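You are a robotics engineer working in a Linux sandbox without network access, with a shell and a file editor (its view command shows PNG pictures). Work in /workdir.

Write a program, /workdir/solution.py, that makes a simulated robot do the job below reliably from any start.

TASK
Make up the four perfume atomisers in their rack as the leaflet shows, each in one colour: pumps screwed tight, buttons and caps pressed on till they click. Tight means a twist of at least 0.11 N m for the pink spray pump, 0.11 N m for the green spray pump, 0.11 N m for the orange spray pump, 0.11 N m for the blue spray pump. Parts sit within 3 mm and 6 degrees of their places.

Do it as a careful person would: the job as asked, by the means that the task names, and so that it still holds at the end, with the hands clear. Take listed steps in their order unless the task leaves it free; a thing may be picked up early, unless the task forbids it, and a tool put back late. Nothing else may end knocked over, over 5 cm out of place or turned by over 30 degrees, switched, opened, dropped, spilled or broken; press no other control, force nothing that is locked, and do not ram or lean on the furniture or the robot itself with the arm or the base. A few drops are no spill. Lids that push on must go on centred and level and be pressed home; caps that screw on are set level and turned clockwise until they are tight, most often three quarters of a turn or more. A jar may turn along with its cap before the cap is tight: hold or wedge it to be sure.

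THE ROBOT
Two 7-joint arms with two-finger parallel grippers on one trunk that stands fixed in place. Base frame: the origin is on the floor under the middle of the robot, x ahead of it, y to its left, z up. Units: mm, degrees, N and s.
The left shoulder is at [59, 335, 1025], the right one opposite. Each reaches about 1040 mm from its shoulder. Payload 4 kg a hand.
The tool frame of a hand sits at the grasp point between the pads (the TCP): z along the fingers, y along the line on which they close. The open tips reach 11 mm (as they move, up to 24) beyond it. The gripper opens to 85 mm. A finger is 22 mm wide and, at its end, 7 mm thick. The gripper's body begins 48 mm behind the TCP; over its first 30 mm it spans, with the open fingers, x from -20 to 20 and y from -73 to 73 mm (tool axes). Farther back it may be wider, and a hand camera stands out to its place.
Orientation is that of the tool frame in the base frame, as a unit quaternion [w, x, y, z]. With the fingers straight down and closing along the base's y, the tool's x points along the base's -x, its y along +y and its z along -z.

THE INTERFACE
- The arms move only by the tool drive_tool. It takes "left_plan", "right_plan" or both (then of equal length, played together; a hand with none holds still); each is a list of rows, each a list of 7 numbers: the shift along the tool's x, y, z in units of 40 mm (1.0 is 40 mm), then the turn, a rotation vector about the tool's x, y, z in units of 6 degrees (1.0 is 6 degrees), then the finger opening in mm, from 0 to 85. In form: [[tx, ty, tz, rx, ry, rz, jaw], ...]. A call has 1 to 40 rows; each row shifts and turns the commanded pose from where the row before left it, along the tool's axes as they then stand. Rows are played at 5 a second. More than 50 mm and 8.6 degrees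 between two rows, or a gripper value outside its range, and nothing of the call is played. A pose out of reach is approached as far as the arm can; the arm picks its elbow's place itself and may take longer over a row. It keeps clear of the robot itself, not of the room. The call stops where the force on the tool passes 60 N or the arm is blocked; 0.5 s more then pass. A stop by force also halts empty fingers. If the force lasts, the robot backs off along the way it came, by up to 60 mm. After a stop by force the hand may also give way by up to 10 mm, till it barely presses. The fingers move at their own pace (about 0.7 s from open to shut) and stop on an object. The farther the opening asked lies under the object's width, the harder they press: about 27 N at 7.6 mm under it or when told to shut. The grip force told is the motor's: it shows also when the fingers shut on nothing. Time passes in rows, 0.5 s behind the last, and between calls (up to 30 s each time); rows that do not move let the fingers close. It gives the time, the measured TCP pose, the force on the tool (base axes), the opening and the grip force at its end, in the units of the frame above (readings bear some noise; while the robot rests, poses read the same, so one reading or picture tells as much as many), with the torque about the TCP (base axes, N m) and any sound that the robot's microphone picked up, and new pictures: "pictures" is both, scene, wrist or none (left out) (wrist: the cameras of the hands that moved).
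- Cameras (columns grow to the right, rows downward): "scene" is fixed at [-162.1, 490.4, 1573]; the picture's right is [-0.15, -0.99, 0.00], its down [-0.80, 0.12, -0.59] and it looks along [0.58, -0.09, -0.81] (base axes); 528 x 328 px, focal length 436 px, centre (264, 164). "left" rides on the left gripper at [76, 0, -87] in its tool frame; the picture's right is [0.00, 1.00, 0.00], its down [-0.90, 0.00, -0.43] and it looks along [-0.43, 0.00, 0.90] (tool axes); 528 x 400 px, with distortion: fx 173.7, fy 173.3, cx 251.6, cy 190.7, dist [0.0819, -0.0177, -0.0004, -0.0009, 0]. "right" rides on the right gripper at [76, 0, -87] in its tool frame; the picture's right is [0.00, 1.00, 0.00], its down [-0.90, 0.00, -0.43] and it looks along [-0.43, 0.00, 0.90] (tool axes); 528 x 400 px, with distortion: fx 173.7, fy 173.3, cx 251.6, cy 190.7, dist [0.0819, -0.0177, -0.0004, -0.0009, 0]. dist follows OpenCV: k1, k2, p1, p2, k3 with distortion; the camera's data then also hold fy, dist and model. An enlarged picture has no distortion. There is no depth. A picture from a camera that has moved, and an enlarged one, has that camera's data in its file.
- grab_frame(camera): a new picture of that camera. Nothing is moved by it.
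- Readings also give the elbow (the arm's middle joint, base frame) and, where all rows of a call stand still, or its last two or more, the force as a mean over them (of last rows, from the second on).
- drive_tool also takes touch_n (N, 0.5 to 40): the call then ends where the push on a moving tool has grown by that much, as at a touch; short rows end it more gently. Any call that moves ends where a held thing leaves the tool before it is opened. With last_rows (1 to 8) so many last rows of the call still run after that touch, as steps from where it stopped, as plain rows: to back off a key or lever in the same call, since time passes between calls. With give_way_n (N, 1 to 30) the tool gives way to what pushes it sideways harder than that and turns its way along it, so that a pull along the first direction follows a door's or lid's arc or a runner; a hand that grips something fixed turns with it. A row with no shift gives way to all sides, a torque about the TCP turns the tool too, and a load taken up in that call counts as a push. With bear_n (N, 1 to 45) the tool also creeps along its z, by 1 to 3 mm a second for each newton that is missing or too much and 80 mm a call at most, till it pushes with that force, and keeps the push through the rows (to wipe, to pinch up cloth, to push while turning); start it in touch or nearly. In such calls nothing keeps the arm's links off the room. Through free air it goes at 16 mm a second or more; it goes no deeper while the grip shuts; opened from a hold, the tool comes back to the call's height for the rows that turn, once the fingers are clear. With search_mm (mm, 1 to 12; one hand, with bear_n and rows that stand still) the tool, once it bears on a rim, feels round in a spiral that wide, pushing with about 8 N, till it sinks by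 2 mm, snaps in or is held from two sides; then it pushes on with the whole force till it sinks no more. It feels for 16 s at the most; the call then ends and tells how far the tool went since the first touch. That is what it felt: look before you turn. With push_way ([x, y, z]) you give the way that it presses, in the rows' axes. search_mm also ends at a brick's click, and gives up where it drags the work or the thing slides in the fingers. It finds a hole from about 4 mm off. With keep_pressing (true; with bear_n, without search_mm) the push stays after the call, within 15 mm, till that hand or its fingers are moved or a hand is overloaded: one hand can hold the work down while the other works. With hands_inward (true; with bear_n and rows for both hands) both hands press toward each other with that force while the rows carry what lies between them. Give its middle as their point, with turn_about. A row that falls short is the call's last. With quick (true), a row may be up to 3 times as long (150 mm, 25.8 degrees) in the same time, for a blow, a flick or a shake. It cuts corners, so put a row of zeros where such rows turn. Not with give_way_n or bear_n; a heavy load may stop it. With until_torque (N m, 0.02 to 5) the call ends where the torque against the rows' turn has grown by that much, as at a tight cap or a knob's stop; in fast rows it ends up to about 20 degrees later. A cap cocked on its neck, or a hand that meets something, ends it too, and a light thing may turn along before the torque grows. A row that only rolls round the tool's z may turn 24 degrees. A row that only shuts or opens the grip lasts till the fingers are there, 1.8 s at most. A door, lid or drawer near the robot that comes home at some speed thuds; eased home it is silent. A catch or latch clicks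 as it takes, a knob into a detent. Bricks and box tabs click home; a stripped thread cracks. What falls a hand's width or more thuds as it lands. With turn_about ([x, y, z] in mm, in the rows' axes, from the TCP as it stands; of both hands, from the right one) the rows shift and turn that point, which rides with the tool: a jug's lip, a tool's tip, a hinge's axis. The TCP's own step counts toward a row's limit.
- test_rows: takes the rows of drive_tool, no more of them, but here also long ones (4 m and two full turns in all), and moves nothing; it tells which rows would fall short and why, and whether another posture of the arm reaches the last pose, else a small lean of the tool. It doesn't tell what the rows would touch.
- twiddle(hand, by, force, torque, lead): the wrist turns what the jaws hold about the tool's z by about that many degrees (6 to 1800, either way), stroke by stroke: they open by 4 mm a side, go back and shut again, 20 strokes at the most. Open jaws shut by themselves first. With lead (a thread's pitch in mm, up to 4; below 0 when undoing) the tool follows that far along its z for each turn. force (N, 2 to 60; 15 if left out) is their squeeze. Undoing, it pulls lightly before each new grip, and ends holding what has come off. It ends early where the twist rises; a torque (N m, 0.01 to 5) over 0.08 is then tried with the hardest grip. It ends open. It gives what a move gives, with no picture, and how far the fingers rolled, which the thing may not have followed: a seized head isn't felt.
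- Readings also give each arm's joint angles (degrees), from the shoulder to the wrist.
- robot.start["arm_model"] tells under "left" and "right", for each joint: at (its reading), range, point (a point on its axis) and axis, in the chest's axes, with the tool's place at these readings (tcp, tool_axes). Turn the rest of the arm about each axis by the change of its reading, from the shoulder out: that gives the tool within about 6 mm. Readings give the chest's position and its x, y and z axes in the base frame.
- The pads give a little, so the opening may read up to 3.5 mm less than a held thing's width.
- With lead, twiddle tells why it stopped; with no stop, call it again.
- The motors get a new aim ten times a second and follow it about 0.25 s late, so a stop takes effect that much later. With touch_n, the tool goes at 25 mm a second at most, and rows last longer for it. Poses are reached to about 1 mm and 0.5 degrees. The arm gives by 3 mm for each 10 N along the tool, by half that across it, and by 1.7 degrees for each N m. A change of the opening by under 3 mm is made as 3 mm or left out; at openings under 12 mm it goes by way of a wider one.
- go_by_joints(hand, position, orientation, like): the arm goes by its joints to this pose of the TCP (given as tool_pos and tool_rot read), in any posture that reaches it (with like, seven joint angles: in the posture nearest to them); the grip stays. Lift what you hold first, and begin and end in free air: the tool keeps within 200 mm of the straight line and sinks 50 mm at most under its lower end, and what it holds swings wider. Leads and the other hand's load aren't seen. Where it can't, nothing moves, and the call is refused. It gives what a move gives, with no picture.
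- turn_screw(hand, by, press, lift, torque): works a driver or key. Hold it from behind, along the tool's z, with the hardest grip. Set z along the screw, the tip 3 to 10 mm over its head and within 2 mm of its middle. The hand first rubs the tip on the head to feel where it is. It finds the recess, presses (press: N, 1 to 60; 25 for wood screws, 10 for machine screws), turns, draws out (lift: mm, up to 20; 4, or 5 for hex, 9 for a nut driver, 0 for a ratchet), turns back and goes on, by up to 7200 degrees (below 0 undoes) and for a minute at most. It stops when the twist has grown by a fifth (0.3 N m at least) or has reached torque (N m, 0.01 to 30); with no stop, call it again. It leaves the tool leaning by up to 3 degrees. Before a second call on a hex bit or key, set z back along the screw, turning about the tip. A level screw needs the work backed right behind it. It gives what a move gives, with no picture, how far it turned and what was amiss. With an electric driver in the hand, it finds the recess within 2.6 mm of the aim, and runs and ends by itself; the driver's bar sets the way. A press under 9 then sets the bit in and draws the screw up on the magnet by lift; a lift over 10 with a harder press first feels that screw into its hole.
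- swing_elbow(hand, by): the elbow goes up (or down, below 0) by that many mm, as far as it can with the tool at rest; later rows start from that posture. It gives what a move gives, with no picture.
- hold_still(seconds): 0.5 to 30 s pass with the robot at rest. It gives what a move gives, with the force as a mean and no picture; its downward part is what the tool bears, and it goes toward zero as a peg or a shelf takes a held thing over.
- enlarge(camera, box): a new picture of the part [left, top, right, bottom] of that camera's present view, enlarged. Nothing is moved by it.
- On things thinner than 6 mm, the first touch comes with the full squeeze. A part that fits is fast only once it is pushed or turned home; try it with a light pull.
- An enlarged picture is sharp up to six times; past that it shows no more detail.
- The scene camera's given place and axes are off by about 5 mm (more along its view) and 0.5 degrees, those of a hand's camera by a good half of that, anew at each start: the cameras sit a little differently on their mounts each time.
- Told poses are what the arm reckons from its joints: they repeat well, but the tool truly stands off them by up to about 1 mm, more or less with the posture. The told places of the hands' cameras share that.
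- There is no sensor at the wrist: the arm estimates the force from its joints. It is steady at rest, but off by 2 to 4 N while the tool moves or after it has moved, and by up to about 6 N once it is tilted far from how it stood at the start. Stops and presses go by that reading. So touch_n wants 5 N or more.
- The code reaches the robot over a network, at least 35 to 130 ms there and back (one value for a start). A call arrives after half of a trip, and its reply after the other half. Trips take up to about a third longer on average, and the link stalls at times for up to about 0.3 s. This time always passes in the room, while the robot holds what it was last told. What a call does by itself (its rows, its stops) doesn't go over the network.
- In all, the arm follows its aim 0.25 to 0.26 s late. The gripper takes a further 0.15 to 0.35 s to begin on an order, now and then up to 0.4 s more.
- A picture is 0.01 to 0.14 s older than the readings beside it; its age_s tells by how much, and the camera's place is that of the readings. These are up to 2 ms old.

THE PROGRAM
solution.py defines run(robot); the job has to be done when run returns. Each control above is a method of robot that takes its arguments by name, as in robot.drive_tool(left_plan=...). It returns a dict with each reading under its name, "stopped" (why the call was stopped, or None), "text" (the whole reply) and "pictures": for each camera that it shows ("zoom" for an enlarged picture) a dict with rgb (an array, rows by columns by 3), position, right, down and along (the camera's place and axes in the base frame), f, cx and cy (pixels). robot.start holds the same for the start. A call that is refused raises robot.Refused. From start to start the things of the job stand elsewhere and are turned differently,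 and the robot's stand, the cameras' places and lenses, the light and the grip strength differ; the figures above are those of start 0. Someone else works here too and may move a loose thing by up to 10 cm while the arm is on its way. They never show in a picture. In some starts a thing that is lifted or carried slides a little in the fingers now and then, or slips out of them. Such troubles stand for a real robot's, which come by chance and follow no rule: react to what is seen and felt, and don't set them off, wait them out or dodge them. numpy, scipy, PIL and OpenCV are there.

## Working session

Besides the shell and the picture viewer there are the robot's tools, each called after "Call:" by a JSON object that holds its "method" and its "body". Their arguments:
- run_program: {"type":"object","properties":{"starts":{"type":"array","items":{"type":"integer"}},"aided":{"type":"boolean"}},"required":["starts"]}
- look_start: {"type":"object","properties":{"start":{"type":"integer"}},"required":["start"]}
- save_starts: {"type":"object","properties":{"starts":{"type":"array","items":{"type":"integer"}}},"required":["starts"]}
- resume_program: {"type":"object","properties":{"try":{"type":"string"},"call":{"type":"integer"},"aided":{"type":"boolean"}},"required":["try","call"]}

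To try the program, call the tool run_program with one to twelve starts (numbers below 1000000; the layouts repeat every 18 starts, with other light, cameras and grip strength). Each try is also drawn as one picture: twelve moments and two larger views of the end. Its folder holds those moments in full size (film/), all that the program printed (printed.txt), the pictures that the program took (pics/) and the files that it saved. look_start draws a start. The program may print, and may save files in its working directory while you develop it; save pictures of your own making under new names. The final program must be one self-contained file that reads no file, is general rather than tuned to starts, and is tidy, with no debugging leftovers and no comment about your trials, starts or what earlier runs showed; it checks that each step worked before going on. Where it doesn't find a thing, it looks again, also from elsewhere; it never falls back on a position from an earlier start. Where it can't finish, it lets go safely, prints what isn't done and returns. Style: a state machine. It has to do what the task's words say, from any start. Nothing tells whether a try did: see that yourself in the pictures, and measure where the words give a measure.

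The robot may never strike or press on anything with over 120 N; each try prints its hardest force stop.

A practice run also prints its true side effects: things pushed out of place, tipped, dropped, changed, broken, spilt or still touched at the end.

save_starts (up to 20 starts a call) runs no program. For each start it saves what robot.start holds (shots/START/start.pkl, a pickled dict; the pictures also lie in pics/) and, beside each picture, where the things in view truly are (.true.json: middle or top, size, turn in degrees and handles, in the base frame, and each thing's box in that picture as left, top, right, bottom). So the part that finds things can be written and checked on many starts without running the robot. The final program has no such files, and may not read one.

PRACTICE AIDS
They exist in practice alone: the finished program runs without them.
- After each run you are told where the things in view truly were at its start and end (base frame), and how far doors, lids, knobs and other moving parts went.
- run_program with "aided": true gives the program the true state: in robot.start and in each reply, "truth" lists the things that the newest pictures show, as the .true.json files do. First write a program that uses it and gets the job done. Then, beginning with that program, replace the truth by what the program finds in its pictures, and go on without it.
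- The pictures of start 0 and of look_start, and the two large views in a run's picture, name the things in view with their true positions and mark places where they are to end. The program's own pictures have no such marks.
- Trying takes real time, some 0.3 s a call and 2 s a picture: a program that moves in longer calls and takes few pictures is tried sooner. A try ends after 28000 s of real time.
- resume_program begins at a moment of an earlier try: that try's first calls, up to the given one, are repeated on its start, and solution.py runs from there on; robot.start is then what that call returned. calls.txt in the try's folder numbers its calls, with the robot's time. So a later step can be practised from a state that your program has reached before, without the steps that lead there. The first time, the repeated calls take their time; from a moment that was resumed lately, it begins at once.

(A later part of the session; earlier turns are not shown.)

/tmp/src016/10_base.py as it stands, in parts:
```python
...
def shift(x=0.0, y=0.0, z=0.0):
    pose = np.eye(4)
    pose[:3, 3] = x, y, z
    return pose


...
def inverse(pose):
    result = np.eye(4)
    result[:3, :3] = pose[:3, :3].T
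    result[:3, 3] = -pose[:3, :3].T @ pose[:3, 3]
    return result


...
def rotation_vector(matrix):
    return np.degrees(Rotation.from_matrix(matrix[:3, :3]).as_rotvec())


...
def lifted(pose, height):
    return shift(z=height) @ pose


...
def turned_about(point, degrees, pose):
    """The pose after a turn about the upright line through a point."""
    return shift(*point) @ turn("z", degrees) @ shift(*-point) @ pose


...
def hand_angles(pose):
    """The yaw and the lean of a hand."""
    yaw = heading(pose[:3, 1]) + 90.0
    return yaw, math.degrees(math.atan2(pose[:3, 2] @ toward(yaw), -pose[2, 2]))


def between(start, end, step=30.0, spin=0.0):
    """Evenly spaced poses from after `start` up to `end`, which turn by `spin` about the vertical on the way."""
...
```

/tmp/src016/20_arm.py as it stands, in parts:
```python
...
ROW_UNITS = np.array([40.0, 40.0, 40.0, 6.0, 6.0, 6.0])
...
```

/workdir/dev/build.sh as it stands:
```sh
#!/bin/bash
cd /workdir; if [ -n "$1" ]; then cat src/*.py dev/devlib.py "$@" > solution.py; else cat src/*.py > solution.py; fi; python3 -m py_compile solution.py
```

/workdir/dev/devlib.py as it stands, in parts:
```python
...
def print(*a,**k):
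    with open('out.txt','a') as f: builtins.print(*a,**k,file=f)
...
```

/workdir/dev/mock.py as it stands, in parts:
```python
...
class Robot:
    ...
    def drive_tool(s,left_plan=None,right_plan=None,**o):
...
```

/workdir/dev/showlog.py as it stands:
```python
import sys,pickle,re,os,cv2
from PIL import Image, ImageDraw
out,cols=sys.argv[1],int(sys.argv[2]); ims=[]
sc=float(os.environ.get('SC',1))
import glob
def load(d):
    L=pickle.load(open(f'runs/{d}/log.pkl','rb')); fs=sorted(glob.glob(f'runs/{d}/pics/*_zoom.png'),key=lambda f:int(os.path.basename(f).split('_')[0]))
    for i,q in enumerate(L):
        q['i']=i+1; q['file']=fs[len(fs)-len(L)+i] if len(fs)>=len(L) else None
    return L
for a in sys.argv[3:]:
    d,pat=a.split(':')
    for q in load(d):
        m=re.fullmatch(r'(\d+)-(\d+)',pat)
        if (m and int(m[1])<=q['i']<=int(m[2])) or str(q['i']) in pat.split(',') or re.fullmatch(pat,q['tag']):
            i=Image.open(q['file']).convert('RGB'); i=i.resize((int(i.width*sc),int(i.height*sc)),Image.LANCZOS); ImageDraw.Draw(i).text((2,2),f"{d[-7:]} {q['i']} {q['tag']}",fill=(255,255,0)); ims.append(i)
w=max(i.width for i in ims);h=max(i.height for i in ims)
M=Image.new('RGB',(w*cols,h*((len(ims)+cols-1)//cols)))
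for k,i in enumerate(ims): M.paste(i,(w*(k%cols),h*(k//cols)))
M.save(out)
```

```bash
cd /workdir; python3 dev/showlog.py dev/a.png 3 '018_start18:81,82' '018_start27:71,72,73' '018_start18:100'; cat > dev/roll.py <<'E'
def run(robot):
    side='left'
    def pose(r):
        w,x,y,z=r[side+'_tool_rot']; p=shift(*r[side+'_tool_pos']); p[:3,:3]=Rotation.from_quat([x,y,z,w]).as_matrix(); return p
    def show(tagg,r):
        t=robot.grab_frame(camera=side)
        T={x['name']:x for x in t.get('truth',[])}.get('pink spray button')
        builtins.print(tagg,pose(r)[:3,3],'yaw %.1f'%hand_angles(pose(r))[0],r[side+'_ft_force'],r[side+'_finger_gap'],T and (T['centre'],T['yaw'],T['tilt']))
    r=robot.start; show('start',r); aim=pose(r)
    def go(p,jaw,**o):
        nonlocal aim
        rows=[]
        for q in p:
            s=inverse(aim)@q; m=np.r_[s[:3,3],rotation_vector(s)]
            rows.append([*(m/ROW_UNITS).tolist(),jaw]); aim=q
        return robot.drive_tool(**{side+'_plan':rows},**o)
    base=aim
    show('grip',go([aim],0.0))
    show('lift',go(between(aim,lifted(aim,20),8),0.0))
    show('down',go(between(aim,base,8),0.0))
    show('open',go([aim],29.0))
    for dy,dz in ((0,0),(2,0),(-2,0),(0,0),(2,1),(-2,1),(2,-1),(-2,-1),(3,0),(-3,0)):
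        go([lifted(base,dz)@shift(y=dy)],29.0)
        show(f'grip dy{dy} dz{dz}',go([aim],0.0))
        show('open',go([aim],29.0))
    show('grip',go([aim],0.0))
    show('lift',go(between(aim,lifted(aim,80),20),0.0))
    for a in (87,-87,87,-87):
        show('turn',go(between(aim,turned_about(aim[:3,3],a,aim),30,a),0.0))
E
bash dev/build.sh dev/roll.py
```

```text
(no output)
```

View /workdir/dev/a.png

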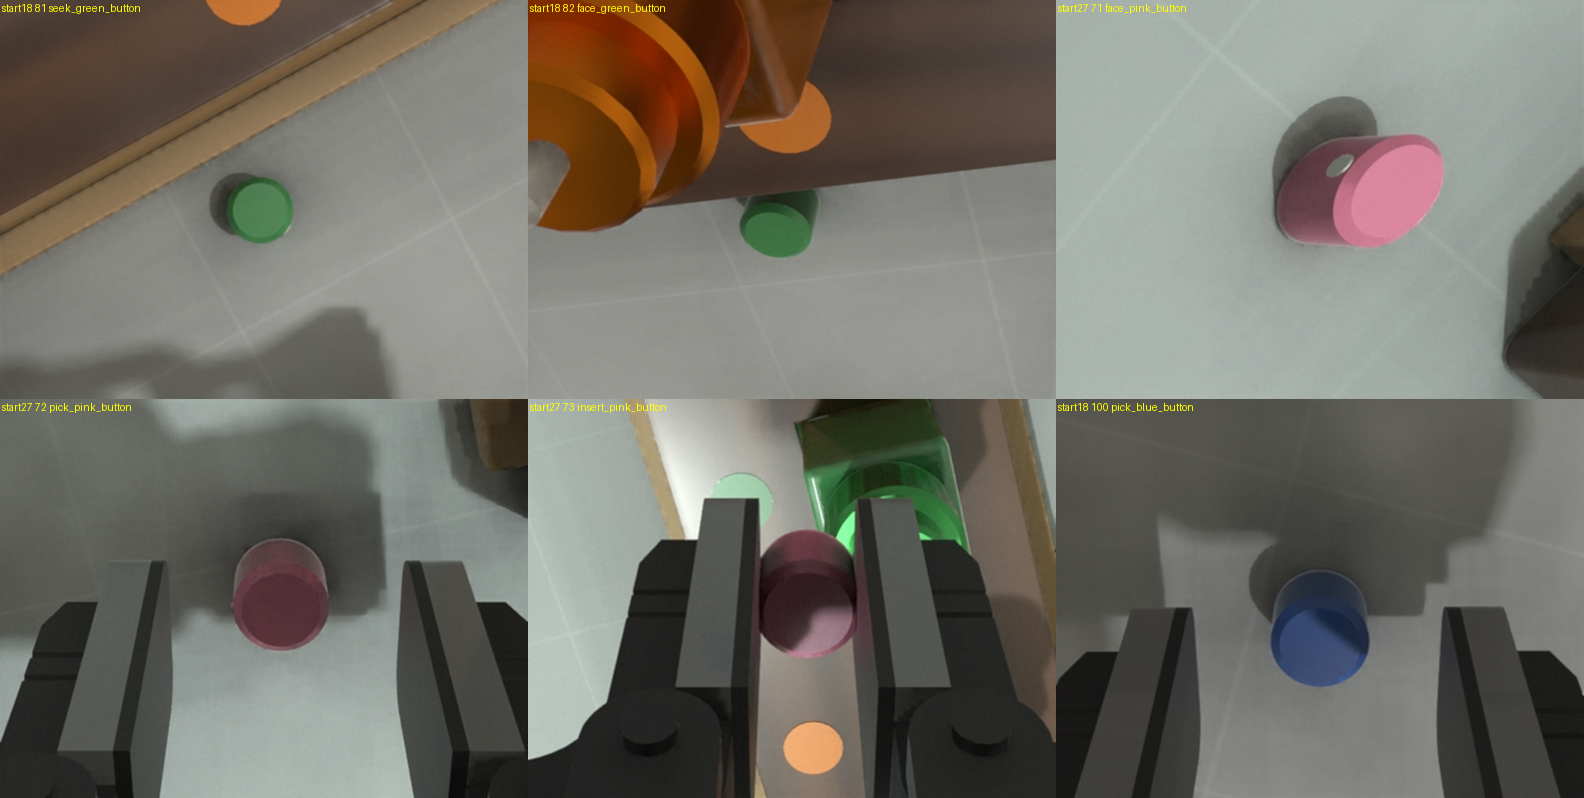

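Call:
{"method": "resume_program", "body": {"try": "018_start27", "call": 467, "aided": true}}

```text
start 27: the program ran to its end; ended at 923 s after 71 calls; force stops 0; side effects: at pink button is still touched; picture: runs/019_start27/film.png
truly, at the start (base frame, mm): pink perfume vial middle [408.0, 429.0, 788.0], turned -27.0 degrees; green perfume vial middle [359.0, 540.0, 788.0], turned -155.0 degrees; orange perfume vial middle [353.0, 719.0, 788.0], turned 26.0 degrees; blue perfume vial middle [297.0, 632.0, 788.0], turned -152.0 degrees; pink spray pump middle [699.0, 299.0, 798.0], turned -45.0 degrees; pink spray button middle [395.0, 570.0, 763.0], turned -132.0 degrees; pink atomiser cap middle [752.0, 366.0, 771.0], turned -2.0 degrees; green spray pump middle [777.0, 221.0, 798.0], turned -45.0 degrees; green spray button middle [414.0, 478.0, 763.0], turned -145.0 degrees; green atomiser cap middle [821.0, 252.0, 771.0], turned -163.0 degrees; orange spray pump middle [660.0, 338.0, 798.0], turned -45.0 degrees; orange spray button middle [327.0, 782.0, 746.0], turned 48.0 degrees; orange atomiser cap middle [767.0, 298.0, 771.0], turned -155.0 degrees; blue spray pump middle [738.0, 260.0, 798.0], turned -45.0 degrees; blue spray button middle [397.0, 651.0, 763.0], turned -51.0 degrees; blue atomiser cap middle [485.0, 331.0, 771.0], turned 103.0 degrees
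truly, at the end (base frame, mm): pink perfume vial middle [480.0, 545.0, 798.0], turned -47.0 degrees; green perfume vial middle [525.0, 500.0, 798.0], turned -47.0 degrees; orange perfume vial middle [570.0, 454.0, 798.0], turned -45.0 degrees; blue perfume vial middle [614.0, 408.0, 798.0], turned -46.0 degrees; pink spray pump middle [480.0, 545.0, 814.0], turned -16.0 degrees; pink spray button middle [392.0, 572.0, 842.0], turned -142.0 degrees; pink atomiser cap middle [752.0, 366.0, 771.0], turned -2.0 degrees; green spray pump middle [525.0, 500.0, 814.0], turned -11.0 degrees; green spray button middle [414.0, 478.0, 763.0], turned -145.0 degrees; green atomiser cap middle [821.0, 252.0, 771.0], turned -163.0 degrees; orange spray pump middle [570.0, 454.0, 814.0], turned -30.0 degrees; orange spray button middle [327.0, 782.0, 746.0], turned 48.0 degrees; orange atomiser cap middle [766.0, 298.0, 771.0], turned -155.0 degrees; blue spray pump middle [614.0, 408.0, 814.0], turned -38.0 degrees; blue spray button middle [397.0, 651.0, 763.0], turned -51.0 degrees; blue atomiser cap middle [485.0, 331.0, 771.0], turned 103.0 degrees
32.5 [1.3, 0.7, 3.6] 28.8 ([394.0, 570.0, 763.0], -132.0, 0)
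grip dy0 dz0 [392.4 570.  783.8] yaw 32.5 [0.8, 1.7, 5.3] 12.9 ([394.0, 571.0, 764.0], -132.0, 0)
open [392.4 570.  783.8] yaw 32.5 [0.7, -0.4, 2.6] 28.8 ([393.0, 571.0, 763.0], -133.0, 0)
grip dy2 dz0 [393.4 567.4 783.8] yaw 32.4 [0.8, 0.7, 5.1] 12.9 ([395.0, 568.0, 763.0], -133.0, 0)
open [393.5 567.1 783.2] yaw 32.4 [1.2, 0.9, 4.2] 28.8 ([395.0, 568.0, 763.0], -133.0, 0)
grip dy-2 dz0 [391.8 570.8 783.8] yaw 32.5 [-0.7, 0.8, 5.8] 12.9 ([393.0, 572.0, 763.0], -134.0, 0)
open [391.8 570.8 783.8] yaw 32.5 [0.2, -0.2, 1.4] 28.8 ([393.0, 572.0, 763.0], -134.0, 0)
grip dy0 dz0 [392.7 568.8 783.9] yaw 32.5 [-1.4, 1.0, 5.4] 12.9 ([394.0, 570.0, 764.0], -135.0, 0)
open [392.7 568.7 783.2] yaw 32.5 [0.0, -0.2, 3.3] 28.8 ([394.0, 570.0, 763.0], -135.0, 0)
grip dy2 dz1 [393.5 567.2 783.8] yaw 32.5 [1.1, 1.0, 3.1] 12.9 ([395.0, 568.0, 764.0], -136.0, 0)
open [393.6 567.1 783.8] yaw 32.5 [1.1, 0.8, 2.8] 28.8 ([395.0, 568.0, 763.0], -136.0, 0)
grip dy-2 dz1 [392.1 570.7 783.8] yaw 32.5 [1.7, 0.0, 3.2] 12.9 ([393.0, 571.0, 764.0], -136.0, 1)
open [392.1 570.7 783.8] yaw 32.5 [1.6, 0.1, 2.4] 28.8 ([393.0, 571.0, 763.0], -136.0, 0)
grip dy2 dz-1 [394.3 566.4 783.8] yaw 32.3 [1.9, -0.5, 7.2] 12.9 ([395.0, 567.0, 763.0], -138.0, 0)
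open [394.1 566.2 783.8] yaw 32.4 [2.0, 1.6, 0.7] 28.8 ([395.0, 567.0, 763.0], -138.0, 0)
grip dy-2 dz-1 [391.9 571.6 784. ] yaw 32.5 [-1.0, 2.1, 6.6] 12.9 ([392.0, 572.0, 764.0], -139.0, 1)
open [391.7 571.6 784. ] yaw 32.6 [-0.3, 1.0, 2.5] 28.8 ([392.0, 572.0, 763.0], -139.0, 0)
grip dy3 dz0 [394.5 566.  784. ] yaw 32.5 [-0.2, 1.3, 6.8] 12.9 ([395.0, 567.0, 763.0], -140.0, 0)
open [394.3 565.8 784. ] yaw 32.5 [0.8, 2.2, 2.7] 28.8 ([395.0, 567.0, 763.0], -140.0, 0)
grip dy-3 dz0 [391.1 571.6 784. ] yaw 32.7 [2.1, 0.8, 4.6] 12.9 ([392.0, 572.0, 764.0], -140.0, 0)
open [390.8 571.4 784. ] yaw 32.5 [2.0, 0.4, -0.3] 28.8 ([392.0, 572.0, 763.0], -140.0, 0)
grip [390.9 571.4 784. ] yaw 32.5 [2.1, 0.5, -0.4] 12.9 ([392.0, 572.0, 764.0], -140.0, 0)
lift [391.1 570.9 862.7] yaw 32.6 [0.9, 0.8, 0.4] 12.9 ([392.0, 572.0, 842.0], -140.0, 0)
turn [391.4 570.8 862.8] yaw 119.3 [0.6, -0.1, 1.3] 12.9 ([391.0, 572.0, 842.0], -55.0, 0)
turn [391.5 571.6 862.5] yaw 32.5 [1.1, -0.1, 0.9] 12.9 ([392.0, 572.0, 842.0], -142.0, 0)
turn [391.4 570.9 862.5] yaw 119.3 [1.6, 1.4, 2.1] 12.9 ([391.0, 572.0, 842.0], -55.0, 0)
turn [391.  571.2 862. ] yaw 32.3 [0.8, 0.6, 2.2] 12.9 ([392.0, 572.0, 842.0], -142.0, 0)
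```

```bash
cd /workdir; wc -l src/*; cat src/10_base.py src/15_shapes.py
```

```text
  123 src/10_base.py
  192 src/15_shapes.py
  233 src/20_arm.py
  139 src/30_view.py
  128 src/35_fit.py
   89 src/40_bench.py
  234 src/50_find.py
  140 src/60_pilot.py
  243 src/65_plan.py
  498 src/70_job.py
 2019 total
"""Make up four perfume atomisers in their rack: vials, then pumps, then buttons, then caps.

Units are mm, degrees and newtons. A pose is a 4 x 4 matrix in the robot's base frame.
"""
import itertools
import math
from collections import Counter
from dataclasses import dataclass, replace
from enum import Enum, auto
from functools import cached_property, lru_cache

import cv2
import numpy as np
from scipy.ndimage import gaussian_filter1d, maximum_filter1d
from scipy.spatial.transform import Rotation

UP = np.array([0.0, 0.0, 1.0])


class Setback(Exception):
    """A step did not work; the state machine decides how to go on."""


TROUBLES = (Setback, ValueError, cv2.error)    # the last two can come from a picture that shows nothing of use


# ---------------------------------------------------------------- geometry

def shift(x=0.0, y=0.0, z=0.0):
    pose = np.eye(4)
    pose[:3, 3] = x, y, z
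    return pose


def turn(axis, degrees):
    i, j = {"x": (1, 2), "y": (2, 0), "z": (0, 1)}[axis]
    c, s = math.cos(math.radians(degrees)), math.sin(math.radians(degrees))
    pose = np.eye(4)
    pose[i, i], pose[i, j], pose[j, i], pose[j, j] = c, -s, s, c
    return pose


def twist(move):
    """The pose for three shifts and a rotation vector."""
    pose = shift(*move[:3])
    pose[:3, :3] = cv2.Rodrigues(np.radians(np.asarray(move[3:6], float)))[0]
    return pose


def inverse(pose):
    result = np.eye(4)
    result[:3, :3] = pose[:3, :3].T
    result[:3, 3] = -pose[:3, :3].T @ pose[:3, 3]
    return result


def apply(pose, points):
    return np.asarray(points, float) @ pose[:3, :3].T + pose[:3, 3]


def rotation_vector(matrix):
    return np.degrees(Rotation.from_matrix(matrix[:3, :3]).as_rotvec())


def unit(vectors):
    vectors = np.asarray(vectors, float)
    return vectors / np.maximum(np.linalg.norm(vectors, axis=-1, keepdims=True), 1e-9)


def heading(vector):
    return math.degrees(math.atan2(vector[1], vector[0]))


def toward(degrees):
    return np.array([math.cos(math.radians(degrees)), math.sin(math.radians(degrees)), 0.0])


def wrap(degrees):
    return (degrees + 180.0) % 360.0 - 180.0


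def angle_between(a, b):
    return math.degrees(math.acos(np.clip(unit(a) @ unit(b), -1.0, 1.0)))


def apart(a, b):
    """The level distance between two points."""
    return math.hypot(a[0] - b[0], a[1] - b[1])


def lifted(pose, height):
    return shift(z=height) @ pose


def at_height(pose, z):
    return lifted(pose, z - pose[2, 3])


def turned_about(point, degrees, pose):
    """The pose after a turn about the upright line through a point."""
    return shift(*point) @ turn("z", degrees) @ shift(*-point) @ pose


def hand_pose(point, yaw, lean):
    """Fingers down, camera toward `yaw`; `lean` swings the fingers toward `yaw` and the camera up."""
    return shift(*point) @ turn("z", yaw) @ turn("x", 180) @ turn("y", lean)


def hand_angles(pose):
    """The yaw and the lean of a hand."""
    yaw = heading(pose[:3, 1]) + 90.0
    return yaw, math.degrees(math.atan2(pose[:3, 2] @ toward(yaw), -pose[2, 2]))


def between(start, end, step=30.0, spin=0.0):
    """Evenly spaced poses from after `start` up to `end`, which turn by `spin` about the vertical on the way."""
    offset = end[:3, 3] - start[:3, 3]
    tilt = rotation_vector(inverse(start) @ turn("z", -spin) @ end)
    count = max(1, math.ceil(max(np.linalg.norm(offset) / step, math.hypot(spin, *tilt) / 7.5) - 1e-6))
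    return [shift(*(offset * share)) @ turned_about(start[:3, 3], spin * share, start) @ twist([0, 0, 0, *(tilt * share)])
            for share in np.arange(1, count + 1) / count]


# ---------------------------------------------------------------- shapes

@dataclass(eq=False)
class Solid:
    """A prism along z with a rounded rectangle for its section and bevelled ends."""

    half_x: float
    half_y: float
    corner: float
    bottom: float
    top: float
    bevel: float = 0.0
    x: float = 0.0
    y: float = 0.0

    def __post_init__(self):
        angles = np.radians(np.arange(0, 360, 10) + 5.0)
        outward = np.column_stack([np.cos(angles), np.sin(angles)])
        core = np.sign(outward) * [self.half_x - self.corner, self.half_y - self.corner] + [self.x, self.y]
        rings = ((self.bottom, self.bevel), (self.bottom + self.bevel, 0.0),
                 (self.top - self.bevel, 0.0), (self.top, self.bevel))
        self.cloud = np.vstack([np.column_stack([core + outward * (self.corner - inset), np.full(len(core), z)])
                                for z, inset in rings])
        self.corners = np.array(list(itertools.product(*zip(self.cloud.min(axis=0), self.cloud.max(axis=0)))))

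    def raised(self, height):
        return replace(self, bottom=self.bottom + height, top=self.top + height)

    def side_distance(self, points):
        flat = np.abs(points[..., :2] - [self.x, self.y]) - [self.half_x - self.corner, self.half_y - self.corner]
        return np.linalg.norm(np.maximum(flat, 0), axis=-1) + np.minimum(flat.max(axis=-1), 0) - self.corner

    def distance(self, points):
        """Signed distance of points that are given in the solid's frame."""
        side = self.side_distance(points)
        end = np.abs(points[..., 2] - (self.top + self.bottom) / 2) - (self.top - self.bottom) / 2
        return np.hypot(np.maximum(side, 0), np.maximum(end, 0)) + np.minimum(np.maximum(side, end), 0)


def cylinder(radius, bottom, top, bevel=0.0, x=0.0, y=0.0):
    return Solid(radius, radius, radius, bottom, top, bevel, x, y)


def block(half_x, half_y, bottom, top, x=0.0, y=0.0):
    return Solid(half_x, half_y, 0.5, bottom, top, 0.0, x, y)


@dataclass(eq=False)
class Kind:
    """A kind of part. Its origin lies in the middle of its bottom, its front faces -y."""

    name: str
    coloured: list
    white: list
    pinch: float          # the height at which the fingers take it
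    seat: float           # the height, over the vial's bottom, at which it ends
    meets: float          # how far over its seat it first meets what takes it
    fits: float           # how far over its seat the close fit begins
    rests: float = 0.0    # how far over its seat it rests until it is fastened
    mark: tuple = ()      # height and half size of the label or nozzle on its front

    @property
    def solids(self):
        return self.coloured + self.white

    @property
    def radius(self):
        return self.coloured[0].half_x

    @property
    def height(self):
        return self.coloured[-1].top

    @cached_property
    def cloud(self):
        return np.vstack([solid.cloud for solid in self.solids])

    @property
    def shown(self):
        """The solids that show well in a picture."""
        return self.coloured + self.white[:1]

    @property
    def overhead(self):
        """A height over its seat at which it passes its like in the other pockets."""
        return max(np.ptp(self.cloud[:, 2]) + 18.0, self.meets + 30.0)


VIAL = Kind("vial", [Solid(13.9, 13.9, 2.0, 0.0, 50.3, 2.0), cylinder(8.5, 50.3, 60.0, 0.3)], [],
            pinch=40.0, seat=0.0, meets=18.0, fits=18.0, mark=(33.5, 7.5))
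PUMP = Kind("pump", [cylinder(12.5, 0.0, 15.0, 1.0), cylinder(9.0, 15.0, 23.0, 0.5)],
            [cylinder(2.0, 23.0, 31.0, 0.4), cylinder(3.0, -10.0, 0.0), cylinder(1.5, -40.0, -10.0)],
            pinch=10.0, seat=50.3, meets=49.7, fits=9.7, rests=5.7)
BUTTON = Kind("button", [cylinder(6.35, 0.0, 11.0, 0.8)], [],
              pinch=9.0, seat=75.0, meets=6.3, fits=6.3, rests=1.0, mark=(8.0, 0.7))
CAP = Kind("cap", [cylinder(12.4, 0.0, 27.0, 0.8)], [],
           pinch=18.0, seat=65.3, meets=20.7, fits=8.0, rests=2.0)
NOZZLE = cylinder(1.4, 0.0, 0.4)    # stands out of a button's front
KINDS = (VIAL, PUMP, BUTTON, CAP)    # in the leaflet's order
UPRIGHT, LYING, INVERTED = 0, 90, 180    # a part's stance is the angle of its axis from the vertical


@dataclass(eq=False)
class Part:
    colour: str
    kind: Kind
    pose: np.ndarray
    score: float = 1.0       # how well it matched the picture
    detail: float = 0.0      # the pixels for each millimetre in that picture
    faced: bool = False      # whether the pose tells where its front is

    def __str__(self):
        return f"{self.colour} {self.kind.name}"

    @property
    def middle(self):
        return apply(self.pose, [0, 0, self.kind.height / 2])

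    @property
    def stance(self):
        return 90 * round(angle_between(self.pose[:3, 2], UP) / 90)

    @property
    def bodies(self):
        return [(solid, self.pose) for solid in self.kind.solids]

    @property
    def clouds(self):
        return [apply(self.pose, solid.cloud) for solid in self.kind.coloured]


def resting(kind, stance, point, yaw):
    """The pose of a part that rests on a point; if it lies, its top points toward `yaw`."""
    height = kind.radius if stance == LYING else kind.height / 2
    return shift(*point) @ shift(z=height) @ turn("z", yaw) @ turn("y", stance) @ shift(z=-kind.height / 2)


def reversed_pose(part):
    """The pose at which a part fills the same space with its ends swapped."""
    return part.pose @ shift(z=part.kind.height) @ turn("x", 180)


CAMERA = shift(76, 0, -87) @ turn("y", -25.5) @ turn("z", 90)    # in the tool frame
PAD = Solid(11.0, 19.0, 5.0, 0.0, 6.5)
PINCH = 16.0    # how far beyond the tool's centre the pads take a part
OPEN = 85.0


def tip_reach(gap):
    """How far the finger tips stand beyond the tool's centre at this opening."""
    return math.sqrt(57.5 ** 2 - (gap / 2 - 5.7) ** 2) - 33.0


def pad_clouds(gap):
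    x, along, out = PAD.cloud.T
    return [np.column_stack([x, side * (gap / 2 + out), along - PAD.half_y + tip_reach(gap)]) for side in (1, -1)]


def finger_sections(gap):
    """Sections of a finger from its tip to the gripper's body: half width, inner y, outer y and z."""
    half, tip = gap / 2, tip_reach(gap)
    return np.array([(11, half, half + 7.5, tip), (11, half, half + 8, tip - 5), (12, half, half + 15, tip - 7),
                     (12, half, half + 15, tip - 35), (17, half, half + 32, tip - 39),
                     (20, max(half - 15, 0), half / 3 + 60, -47), (20, 0, half / 3 + 60, -48), (20, 0, 73, -80)])


def finger_clouds(gap):
    """Convex pieces, in the tool frame, that cover the fingers."""
    rings = [np.array([[x, y, z] for x in (-width, width) for y in (inner, outer)])
             for width, inner, outer, z in finger_sections(gap)]
    return [np.vstack(pair) * [1, side, 1] for pair in zip(rings, rings[1:]) for side in (1, -1)]


def grid(xs, ys, zs, spacing):
    """Points that fill a box which is given by three ranges."""
    axes = [np.linspace(low, high, math.ceil(abs(high - low) / spacing) + 1) for low, high in (xs, ys, zs)]
    return np.array(list(itertools.product(*axes)))


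@lru_cache(maxsize=None)
def hand_cloud(gap):
    """Points, in the tool frame, on everything of a hand that could hit something."""
    pieces, sections = [], finger_sections(gap)
    for near, far in zip(sections, sections[1:]):
        for width, inner, outer, z in np.linspace(near, far, math.ceil((near[3] - far[3]) / 9), endpoint=False):
            pieces += [grid((-width, width), (side * inner, side * outer), (z, z), 11.0) for side in (1, -1)]
    pieces += [grid((40, 104), (-17, 17), (-80, -118), 13.0), grid((-55, -30), (-17, 17), (-78, -118), 13.0)]
    for radius, z in [(41, -80), (41, -98), (41, -120)] + [(55, z) for z in range(-150, -380, -25)]:
        pieces.append(np.array([radius * toward(angle) + [0, 0, z] for angle in range(0, 360, 20)]))
    return np.vstack(pieces)
```

```bash
cd /workdir; cat src/70_job.py
```

```text
# ---------------------------------------------------------------- the job

MOST_SETBACKS = 8
MOST_LOOKS = 16
SURVEYS = (((-330, 0, 330), -130), ((430, 150, -150, -430), -30), ((-480, -240, 0, 240, 480), -190))    # x and y
THREAD_PITCH = 2.0
THREAD_TURN = 1100.0    # after this angle a pump has run down its thread
TIGHT_TORQUE = 0.25     # well over the 0.11 N m asked for, and over the noise of the reading
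MISSING, ASKEW, HIGH = "it isn't in its place", "it doesn't face the front", "it isn't screwed down"


class State(Enum):
    FIND_RACK = auto()
    CALIBRATE = auto()
    MEASURE_RACK = auto()
    SURVEY = auto()
    CHOOSE = auto()
    SEEK = auto()
    FACE = auto()
    PICK = auto()
    SET_DOWN = auto()
    INSERT = auto()
    SCREW = auto()
    PRESS = auto()
    CHECK = auto()
    RECOVER = auto()
    FINISH = auto()


FASTENINGS = {VIAL: State.CHECK, PUMP: State.SCREW, BUTTON: State.PRESS, CAP: State.PRESS}


@dataclass(eq=False)
class Step:
    """One part that has to go into the rack."""

    kind: Kind
    colour: str
    setbacks: int = 0
    looks: int = 0
    trouble: str = "it was not begun"
    turned: float = 0.0           # how far a pump has been screwed
    fastened: bool = False        # whether it has resisted the turn, or clicked
    top_way: np.ndarray = None    # where the top of a part points that was laid down


class Job:
    """The state machine: each state has a method of its name, which returns the next state."""

    def __init__(self, robot):
        readings = dict(robot.start)
        self.robot = robot
        self.arms = [Arm(robot, side, readings) for side in ("left", "right")]
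        self.bench = Bench(np.eye(4))
        self.pilot = Pilot(self.arms, self.bench)
        self.planner = Planner(self.pilot, self.bench)
        self.steps = [Step(kind, colour) for kind in KINDS for colour in COLOURS]
        self.step = self.steps[0]
        self.flaws = {}
        self.rack_guesses = []
        self.surveys = 0
        self.part = None        # the part of the present step, once it is found
        self.transfer = None    # its trip, while a hand holds it

    def run(self):
        state = State.FIND_RACK
        while state is not None:
            try:
                state = getattr(self, state.name.lower())()
            except TROUBLES as setback:
                print(f"{self.step.colour} {self.step.kind.name}, {state.name}: {setback}")
                self.step.setbacks += 1
                self.step.trouble = str(setback)
                state = State.RECOVER

    def choose(self):
        """Take up the next step in the leaflet's order; one that gives trouble waits for the others of its kind."""
        lost = {step.colour for step in self.steps if step.setbacks >= MOST_SETBACKS or step.looks >= MOST_LOOKS}
        steps = [step for step in self.steps if step.colour not in lost]
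        if not steps:
            return State.FINISH
        self.step = min(steps, key=lambda step: (KINDS.index(step.kind), step.setbacks // 3))
        if not self.bench.colours:
            return State.FIND_RACK
        self.part = next((part for part in self.bench.atomiser(self.step.colour) if part.kind is self.step.kind), None)
        return State.SEEK if self.part is None else State.CHECK

    # ------------------------------------------------------------ getting to know the bench

    def look(self, points, offset):
        """Bring a camera to an offset, in the board's axes, from some points; returns its arm."""
        arm = self.pilot.look_from(points, self.bench.pose[:3, :3] @ offset)
        if arm is None:
            raise Setback("no camera gets to see it")
        return arm

    def guess_rack(self):
        """Poses at which the board may lie: where the cameras seem to show it, then all round the hands."""
        views = [View(self.robot.start["pictures"]["scene"])]
        views += [arm.view_of(arm.pose[:3, 3], math.inf) for arm in self.arms]
        guesses = sorted((guess for view in views for guess in guess_racks(view)), key=lambda guess: -guess[0])
        ahead = heading(np.add(self.robot.start["left_tool_pos"], self.robot.start["right_tool_pos"]))
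        return [pose for _, pose in guesses[:1]] + [turn("z", ahead + angle - 90) @ shift(0, 680, USUAL_BOARD_HEIGHT)
                                                    for angle in (0, 25, -25, 50, -50)]

    def find_rack(self):
        """Look from high up at the next place where the rack may be."""
        self.rack_guesses = self.rack_guesses or self.guess_rack()
        self.bench.pose = self.rack_guesses.pop(0)
        middle = apply(self.bench.pose, [0, RACK.y, RACK.top])
        view = self.look([middle], [0, -100, 330]).view_of(middle, 240.0)
        score, pose = max(guess_racks(view), key=lambda guess: guess[0], default=(0.0, None))
        if score < 5.2:
            raise Setback("the rack was not found")
        self.bench.pose = pose
        return State.CALIBRATE

    def calibrate(self):
        """Find how each camera sits on its hand, from two clear pictures of the finger tips."""
        for arm in sorted(self.arms, key=lambda arm: arm not in self.pilot.out):
            for pose in self.pilot.over_plain_board(arm):
                if len(arm.camera_errors) < 2:
                    self.pilot.travel(arm, pose)
                    error = camera_offset(arm.view_of(apply(arm.pose, [0, 0, -5]), 48.0))
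                    arm.camera_errors += [] if error is None else [arm.camera_error + error]
        return State.MEASURE_RACK

    def measure_rack(self):
        """Take the rack's place, height and colours from close by."""
        bench = self.bench
        middle = apply(bench.pose, [0, RACK.y, RACK.top])
        dots = apply(bench.pose, [[dot.x, dot.y - 8.0, dot.top] for dot in DOTS])
        view = self.look(dots, [0, 0, 215]).view_of(middle, 105.0)
        pose = slide_onto_edges(view, DOTS + RIMS, bench.pose, 9.0)
        pose, support = fit(view, DOTS + RIMS, pose, shift(*middle), [5, 5, 10, 0, 0, 2], (3.0, 2.0, 1.2, 0.8, 0.8))
        colours = dot_colours(view, pose)
        if support < 0.5 or colours is None:
            raise Setback("the rack doesn't show clearly")
        bench.pose, bench.colours = pose, colours
        self.steps = [Step(kind, colour) for kind in KINDS for colour in colours]
        return State.SURVEY

    def survey(self):
        """Look over the whole board, from other places each time."""
        places, eye_y = SURVEYS[self.surveys % len(SURVEYS)]
        self.surveys += 1
        for x in places:
            point = apply(self.bench.pose, [x, -20, 0])
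            arm = self.pilot.look_from([point], self.bench.pose[:3, :3] @ [0, eye_y + 20, 370])
            if arm is not None:
                take_in(arm.view_of(point, 225.0), self.bench)
        return State.CHOOSE

    # ------------------------------------------------------------ finding a part

    def seek(self):
        """Look closely at where the part was last seen, or at a doubtful thing of its colour."""
        step, bench = self.step, self.bench
        step.looks += 1
        step.trouble = "it was not found"
        doubtful = [part for part in bench.loose
                    if part.colour == step.colour and part.detail < 3.0 and part.score < 0.75]
        guess = bench.find(step.colour, step.kind) or min(doubtful, key=lambda part: part.score, default=None)
        if guess is None:
            return State.SURVEY
        try:
            arm = self.look([guess.middle], 175.0 * UP)
        finally:
            bench.forget(guess)
        take_in(arm.view_of(guess.middle, 125.0), bench)
        near = [part for part in bench.loose if part.colour == step.colour and apart(part.middle, guess.middle) < 35.0]
        for part in near:
            bench.forget(part)
        take_in(arm.view_of(near[-1].middle if near else guess.middle, 42.0), bench)
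        self.part = bench.find(step.colour, step.kind)
        found = self.part is not None and self.part.detail > 3.0 and apart(self.part.middle, guess.middle) < 45.0
        return State.FACE if found else State.CHOOSE

    def face(self):
        """Find out which end of a lying part is its top, or where a standing part has its label or nozzle."""
        part, step = self.part, self.step
        if part.stance == LYING and len(part.kind.coloured) == 1:
            if step.top_way is not None:
                backward = part.pose[:3, 2] @ step.top_way < 0
            else:
                backward = part.kind is BUTTON and points_backward(self.pilot.out[0].view_of(part.middle, 20.0), part)
            part.pose = reversed_pose(part) if backward else part.pose
        elif part.stance == UPRIGHT and part.kind.mark:
            front = self.find_front(part)
            part.faced = front is not None
            part.pose = part.pose @ turn("z", front or 0.0)
        return State.PICK

    def find_front(self, part):
        """Look at a standing part from its sides; returns the turn from its pose to its true front, or None."""
        turns = list(range(0, 360, 90 if part.kind is VIAL else 4))
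        unseen, others = set(turns), self.bench.obstacles([part])
        found, least_slant = None, 180.0
        mark = apply(part.pose, [0, 0, part.kind.mark[0]])
        offsets = [130.0 * toward(heading(-part.pose[:3, 1]) + angle) + 155.0 * UP for angle in range(0, 360, 15)]
        for _ in range(12):
            eye = (self.pilot.out[0].pose @ CAMERA)[:3, 3]
            wanted = sorted(unseen) if found is None else [found - 30, found, found + 30]
            worth = [len(open_sides(part, mark + offset, wanted, others)) / len(wanted) for offset in offsets]
            best = max(range(len(offsets)), key=lambda i: worth[i] - apart(mark + offsets[i], eye) / 3000)
            offset = offsets.pop(best)
            if not worth[best]:
                break
            if self.pilot.vantage(self.pilot.out[0], [mark], offset) is None:
                continue
            view = self.pilot.look_from([mark], offset).view_of(part.middle, 0.7 * part.kind.height)
            seen = found_again(view, part, others)
            shown = open_sides(seen, view.eye, turns, others)
            unseen -= set(shown)
            angle = find_mark(view, seen, shown)
            slant = 180.0 if angle is None else abs(wrap(heading(-part.pose[:3, 1]) + angle - heading(offset)))
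            if slant < least_slant:
                found, least_slant = angle, slant
                if part.kind is VIAL or slant < 40.0:
                    break
            elif found is not None or len(unseen) <= 1:
                break
        if part.kind is BUTTON:
            return found if least_slant < 55.0 else None
        return unseen.pop() if found is None and len(unseen) == 1 else found

    # ------------------------------------------------------------ carrying

    def pick(self):
        """Take the part, after a last look at it from just above."""
        part, bench = self.part, self.bench
        transfer = self.planner.plan(part, 5.0 + 2.0 * self.step.setbacks)
        arm = transfer.arm
        arm.jaw = transfer.opening
        self.pilot.travel(arm, transfer.hover, then=self.planner.carries(transfer))
        view = arm.view_of(part.middle, 0.6 * part.kind.height + 10.0)
        part.pose = found_again(view, part, bench.obstacles([part])).pose

        arm.line(transfer.hover)
        if arm.lower(transfer.pick, 4.0, 9.0) > 2.0:
            raise Setback("the fingers met something")
        arm.grip(0.0)
        if not arm.holds(transfer.width):
            raise Setback(f"the fingers closed to {arm.gap:.0f} mm")

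        bench.forget(part)
        self.transfer = transfer
        along, _, deep = (inverse(arm.pose) @ transfer.pick)[:3, 3]    # across, the pads have centred it
        transfer.held = shift(along, 0.0, deep) @ transfer.held
        arm.line(lifted(arm.aim, 45.0 if part.kind is PUMP and part.stance == UPRIGHT else 20.0), 8.0)
        return State.INSERT if transfer.final else State.SET_DOWN

    def feel_hold(self):
        if not self.transfer.arm.holds(self.transfer.width):
            raise Setback("it is no longer in the fingers")

    def check_hold(self):
        """Make sure that the part is still held, and see where it sits in the fingers."""
        self.feel_hold()
        transfer, kind = self.transfer, self.part.kind
        middle = apply(transfer.arm.pose @ transfer.held, [0, 0, kind.height / 2])
        transfer.held = seen_in_hand(transfer.arm.view_of(middle, 0.6 * kind.height + 12.0), kind, transfer.held)

    def let_go(self):
        """Open the fingers and lift them off the part."""
        arm, opening = self.transfer.arm, self.transfer.opening
        self.transfer = None
        arm.grip(opening)
        arm.line(lifted(arm.aim, 35.0), 12.0)

    def set_down(self):
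        """Put the part on the board, from where it can be taken in a handier way."""
        transfer, part = self.transfer, self.part
        arm = transfer.arm
        self.pilot.travel(arm, lifted(transfer.put, 18.0), transfer.load, [[transfer.put]])
        self.check_hold()
        arm.line(lifted(transfer.put, 8.0), 10.0)
        if arm.lower(lifted(transfer.put, -1.0), 1.5, 6.0) > 6.0:
            raise Setback("something is in its way")
        part.pose, part.faced = transfer.goal, False
        self.step.top_way = part.pose[:3, 2] if part.stance == LYING else None
        self.bench.loose.append(part)
        self.let_go()
        return State.CHOOSE

    def sight_pocket(self, arm, blockers=()):
        """The level shift from where the present step's atomiser, or its empty pocket, is known to where it shows."""
        bench, colour = self.bench, self.step.colour
        pocket, parts = bench.pocket(colour), bench.atomiser(colour)
        if parts:
            view = arm.view_of(apply(pocket, [0, 0, VIAL.height]), 32.0)
            move, support = locate_stack(view, parts, [*blockers, (RACK, bench.pose)])
        else:
            index = bench.colours.index(colour)
            view = arm.view_of(apply(pocket, [0, -10, VIAL.meets]), 42.0)
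            move, support = locate(view, [RIMS[index], DOTS[index]], bench.pose, blockers)
        if support < 0.3:
            raise Setback("its place in the rack doesn't look as it should")
        return shift(*(move @ pocket - pocket)[:3, 3])

    def insert(self):
        """Look at the part and at its place in the rack, and feed it in; a miss gets a second try."""
        transfer, kind = self.transfer, self.part.kind
        arm, seat = transfer.arm, transfer.goal
        arm.sounds = ""
        for search in (3.0, 5.0):
            outlook = stood_back(transfer.put, kind.overhead)
            self.pilot.travel(arm, outlook, transfer.load, [between(outlook, transfer.put)])
            self.check_hold()
            transfer.goal = self.sight_pocket(arm, [(solid, arm.pose @ transfer.held) for solid in kind.solids]) @ seat
            if self.feed(search):
                self.note_fitted()
                if kind in (VIAL, PUMP):
                    self.let_go()
                return FASTENINGS[kind]
        raise Setback("it doesn't go in")

    def feed(self, search):
        """Bring the held part down onto its place, feeling for the way in if it sticks; returns whether it went in."""
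        transfer, kind = self.transfer, self.part.kind
        arm, put = transfer.arm, transfer.put
        arm.move(between(arm.aim, lifted(put, kind.overhead), 15.0)
                 + between(lifted(put, kind.overhead), lifted(put, kind.meets + 6.0), 6.0))
        if kind.fits < kind.meets and arm.lower(lifted(put, kind.fits + 6.0), 4.0, 6.0) > 3.0:
            return False
        for height in (4.5, 3.0):
            miss = (arm.pose @ transfer.held - transfer.goal)[:2, 3]
            arm.play([at_height(shift(*-miss) @ arm.aim, put[2, 3] + kind.fits + height)])
        rest = at_height(arm.aim, put[2, 3] + kind.rests)
        above = arm.lower(lifted(rest, -1.0), 2.0, 6.0) - 1.0
        self.feel_hold()
        if above > 2.0 and not arm.clicked:
            arm.press(7.0, search_mm=search)
            above = arm.pose[2, 3] - rest[2, 3]
        return above <= (kind.fits - kind.rests) / 2 or arm.clicked

    def note_fitted(self):
        self.bench.fitted.append(self.part)
        self.step.turned, self.step.fastened = 0.0, self.part.kind is VIAL
        self.part.pose = self.expected_pose()

    def expected_pose(self):
        """The pose of the present step's part in the rack, by how far it has been fastened."""
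        step = self.step
        proud = 0.0 if step.fastened else max(step.kind.rests - THREAD_PITCH * step.turned / 360, 0.0)
        return self.bench.pocket(step.colour) @ shift(z=step.kind.seat + proud)

    # ------------------------------------------------------------ fastening

    def screw(self):
        """Run the pump down its thread in a light grip, then turn it in a firm one until it has resisted twice."""
        step = self.step
        arm, middle, stroke = self.planner.wrench(step.colour)
        axis = self.bench.pocket(step.colour)[:3, 3]
        sweep = [turned_about(axis, angle, middle) for angle in np.linspace(stroke / 2, -stroke / 2, 9)]
        arm.jaw = 35.0
        self.pilot.travel(arm, stood_back(middle, 55.0), then=[sweep[4::-1] + sweep + sweep[::-1]])
        error = self.sight_pocket(arm)
        axis, first = apply(error, axis), error @ lifted(sweep[0], 1.0)
        arm.line(lifted(first, 40.0))
        if arm.lower(first, 4.0, 9.0) > 2.0:
            raise Setback("the fingers met something")

        resisted = 0
        for _ in range(math.ceil(2 * THREAD_TURN / stroke)):
            firm = step.turned > THREAD_TURN
            arm.grip(0.0 if firm else 2 * PUMP.radius - 5.0)
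            if not arm.holds(2 * PUMP.radius):
                raise Setback(f"the fingers closed to {arm.gap:.0f} mm")
            stopped = arm.play([lifted(turned_about(axis, -angle, first), -THREAD_PITCH * angle / 360)
                                for angle in np.linspace(0, stroke, 25 if firm else 13)[1:]],
                               **{"until_torque": TIGHT_TORQUE} if firm else {})
            turned = wrap(hand_angles(first)[0] - hand_angles(arm.pose)[0])
            step.turned += turned
            resisted += firm and bool(stopped) and turned < stroke / 2
            arm.grip(35.0)
            if resisted == 2:
                step.fastened = True
                arm.line(lifted(arm.aim, 40.0), 12.0)
                return State.CHECK
            arm.move([turned_about(axis, -angle, first) for angle in np.linspace(turned, 0, 2 + int(abs(turned) / 8.3))])
        raise Setback("it turns without getting tight")

    def press(self):
        """Press a button or cap on till it clicks: in the grip if it is still held, else with the finger tips."""
        if self.transfer is not None:
            self.step.fastened = self.transfer.arm.press_till_click()
            self.let_go()
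            return State.CHECK
        arm, middle, _ = self.planner.wrench(self.step.colour)
        top = apply(self.part.pose, [0, 0, self.part.kind.height])
        push = hand_pose(top, *hand_angles(middle)) @ shift(z=-tip_reach(0.0))
        arm.jaw, arm.sounds = 0.0, ""
        self.pilot.travel(arm, stood_back(push, 50.0))
        push = self.sight_pocket(arm) @ push
        arm.line(lifted(push, 20.0))
        home = abs(arm.lower(lifted(push, -5.0), 2.0, 6.0) - 5.0) < 3.0    # then it may have clicked unheard
        self.step.fastened = arm.press_till_click() or home
        if not self.step.fastened:
            raise Setback("it doesn't click")
        arm.line(lifted(arm.aim, 30.0), 12.0)
        return State.CHECK

    def fault_seen(self, offset):
        """What a look from an offset shows to be wrong with the part in the rack, or None."""
        part, bench = self.part, self.bench
        view = self.look([part.middle], offset).view_of(part.middle, 40.0)
        rack, below = [(RACK, bench.pose)], [other for other in bench.atomiser(part.colour) if other is not part]
        move, support = locate_stack(view, below + [part], rack)
        seen = replace(part, pose=move @ part.pose)
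        rivals = {MISSING: below}
        if part.kind is PUMP and self.step.fastened:
            rivals[HIGH] = below + [replace(part, pose=lifted(part.pose, PUMP.rests))]
        supports = {fault: locate_stack(view, parts, rack)[1] if parts else 0.0 for fault, parts in rivals.items()}
        if support < max(supports.values()) - 0.07:
            return max(supports, key=supports.get)
        if support < 0.3 or colour_share(view, seen) < 0.3:
            return MISSING
        if part.kind is BUTTON:
            settle(view, seen)
        angle = find_mark(view, seen, [0] if part.kind is VIAL else range(-20, 21, 4)) if part.kind.mark else 0.0
        return ASKEW if angle is None or abs(angle) > 6.0 else None

    def check(self):
        """Look at the atomiser from the front; a fault counts only if it shows from a second side too."""
        part, bench, step = self.part, self.bench, self.step
        part.pose = self.expected_pose()
        fault = self.fault_seen([0, -120, 160]) and self.fault_seen([50, -110, 160])
        if fault == ASKEW and part.kind is BUTTON:    # on the stem it can't be turned any more
            self.flaws[str(part)] = fault
        elif fault == HIGH:
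            step.turned, step.fastened = 0.0, False
            raise Setback(fault)
        elif fault:
            bench.fitted.remove(part)
            bench.loose.append(part)
            raise Setback(fault)
        if not step.fastened:
            return FASTENINGS[part.kind]
        self.steps.remove(step)
        return State.CHOOSE

    # ------------------------------------------------------------ ending

    def recover(self):
        """Put down what is held, and get the hands into free air."""
        for arm, action in itertools.product(self.pilot.out, (self.carry_back, self.put_down, self.rise)):
            try:
                arm.rest()
                arm.aim = arm.pose
                action(arm)
            except TROUBLES as setback:
                print(setback)
        self.transfer = None
        return State.CHOOSE

    def is_carried(self):
        return self.transfer is not None and self.part not in self.bench.fitted

    def carry_back(self, arm):
        if self.is_carried() and arm.holds(self.transfer.width):
            self.check_hold()
            self.pilot.travel(arm, lifted(self.transfer.pick, 48.0), self.transfer.load, [[self.transfer.pick]])

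    def put_down(self, arm):
        """Lower a held part till it touches, and note where it is to be looked for."""
        if not self.is_carried():
            return
        transfer, part, bench = self.transfer, self.part, self.bench
        if arm.holds(transfer.width):
            arm.lower(at_height(arm.aim, transfer.pick[2, 3] - 1.0), 3.0, 6.0)
        pose = arm.pose @ transfer.held
        if transfer.final and apart(pose[:3, 3], transfer.goal[:3, 3]) < 8.0:
            self.note_fitted()
        else:
            part.pose, part.faced = set_on(part.kind, pose, bench.under(pose[:3, 3])), False
            bench.loose.append(part)

    @staticmethod
    def rise(arm):
        arm.grip(min(max(arm.gap + 10.0, arm.jaw), OPEN))
        arm.line(lifted(arm.aim, 40.0), 12.0)

    def finish(self):
        for arm in list(self.pilot.out):
            try:
                self.pilot.park(arm)
            except TROUBLES as setback:
                print(setback)
        self.flaws.update({f"{step.colour} {step.kind.name}": step.trouble for step in self.steps})
        for name, trouble in self.flaws.items():
            print(f"Not done: the {name}; {trouble}.")
        if not self.flaws:
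            print("All four atomisers are made up.")


def run(robot):
    Job(robot).run()
```

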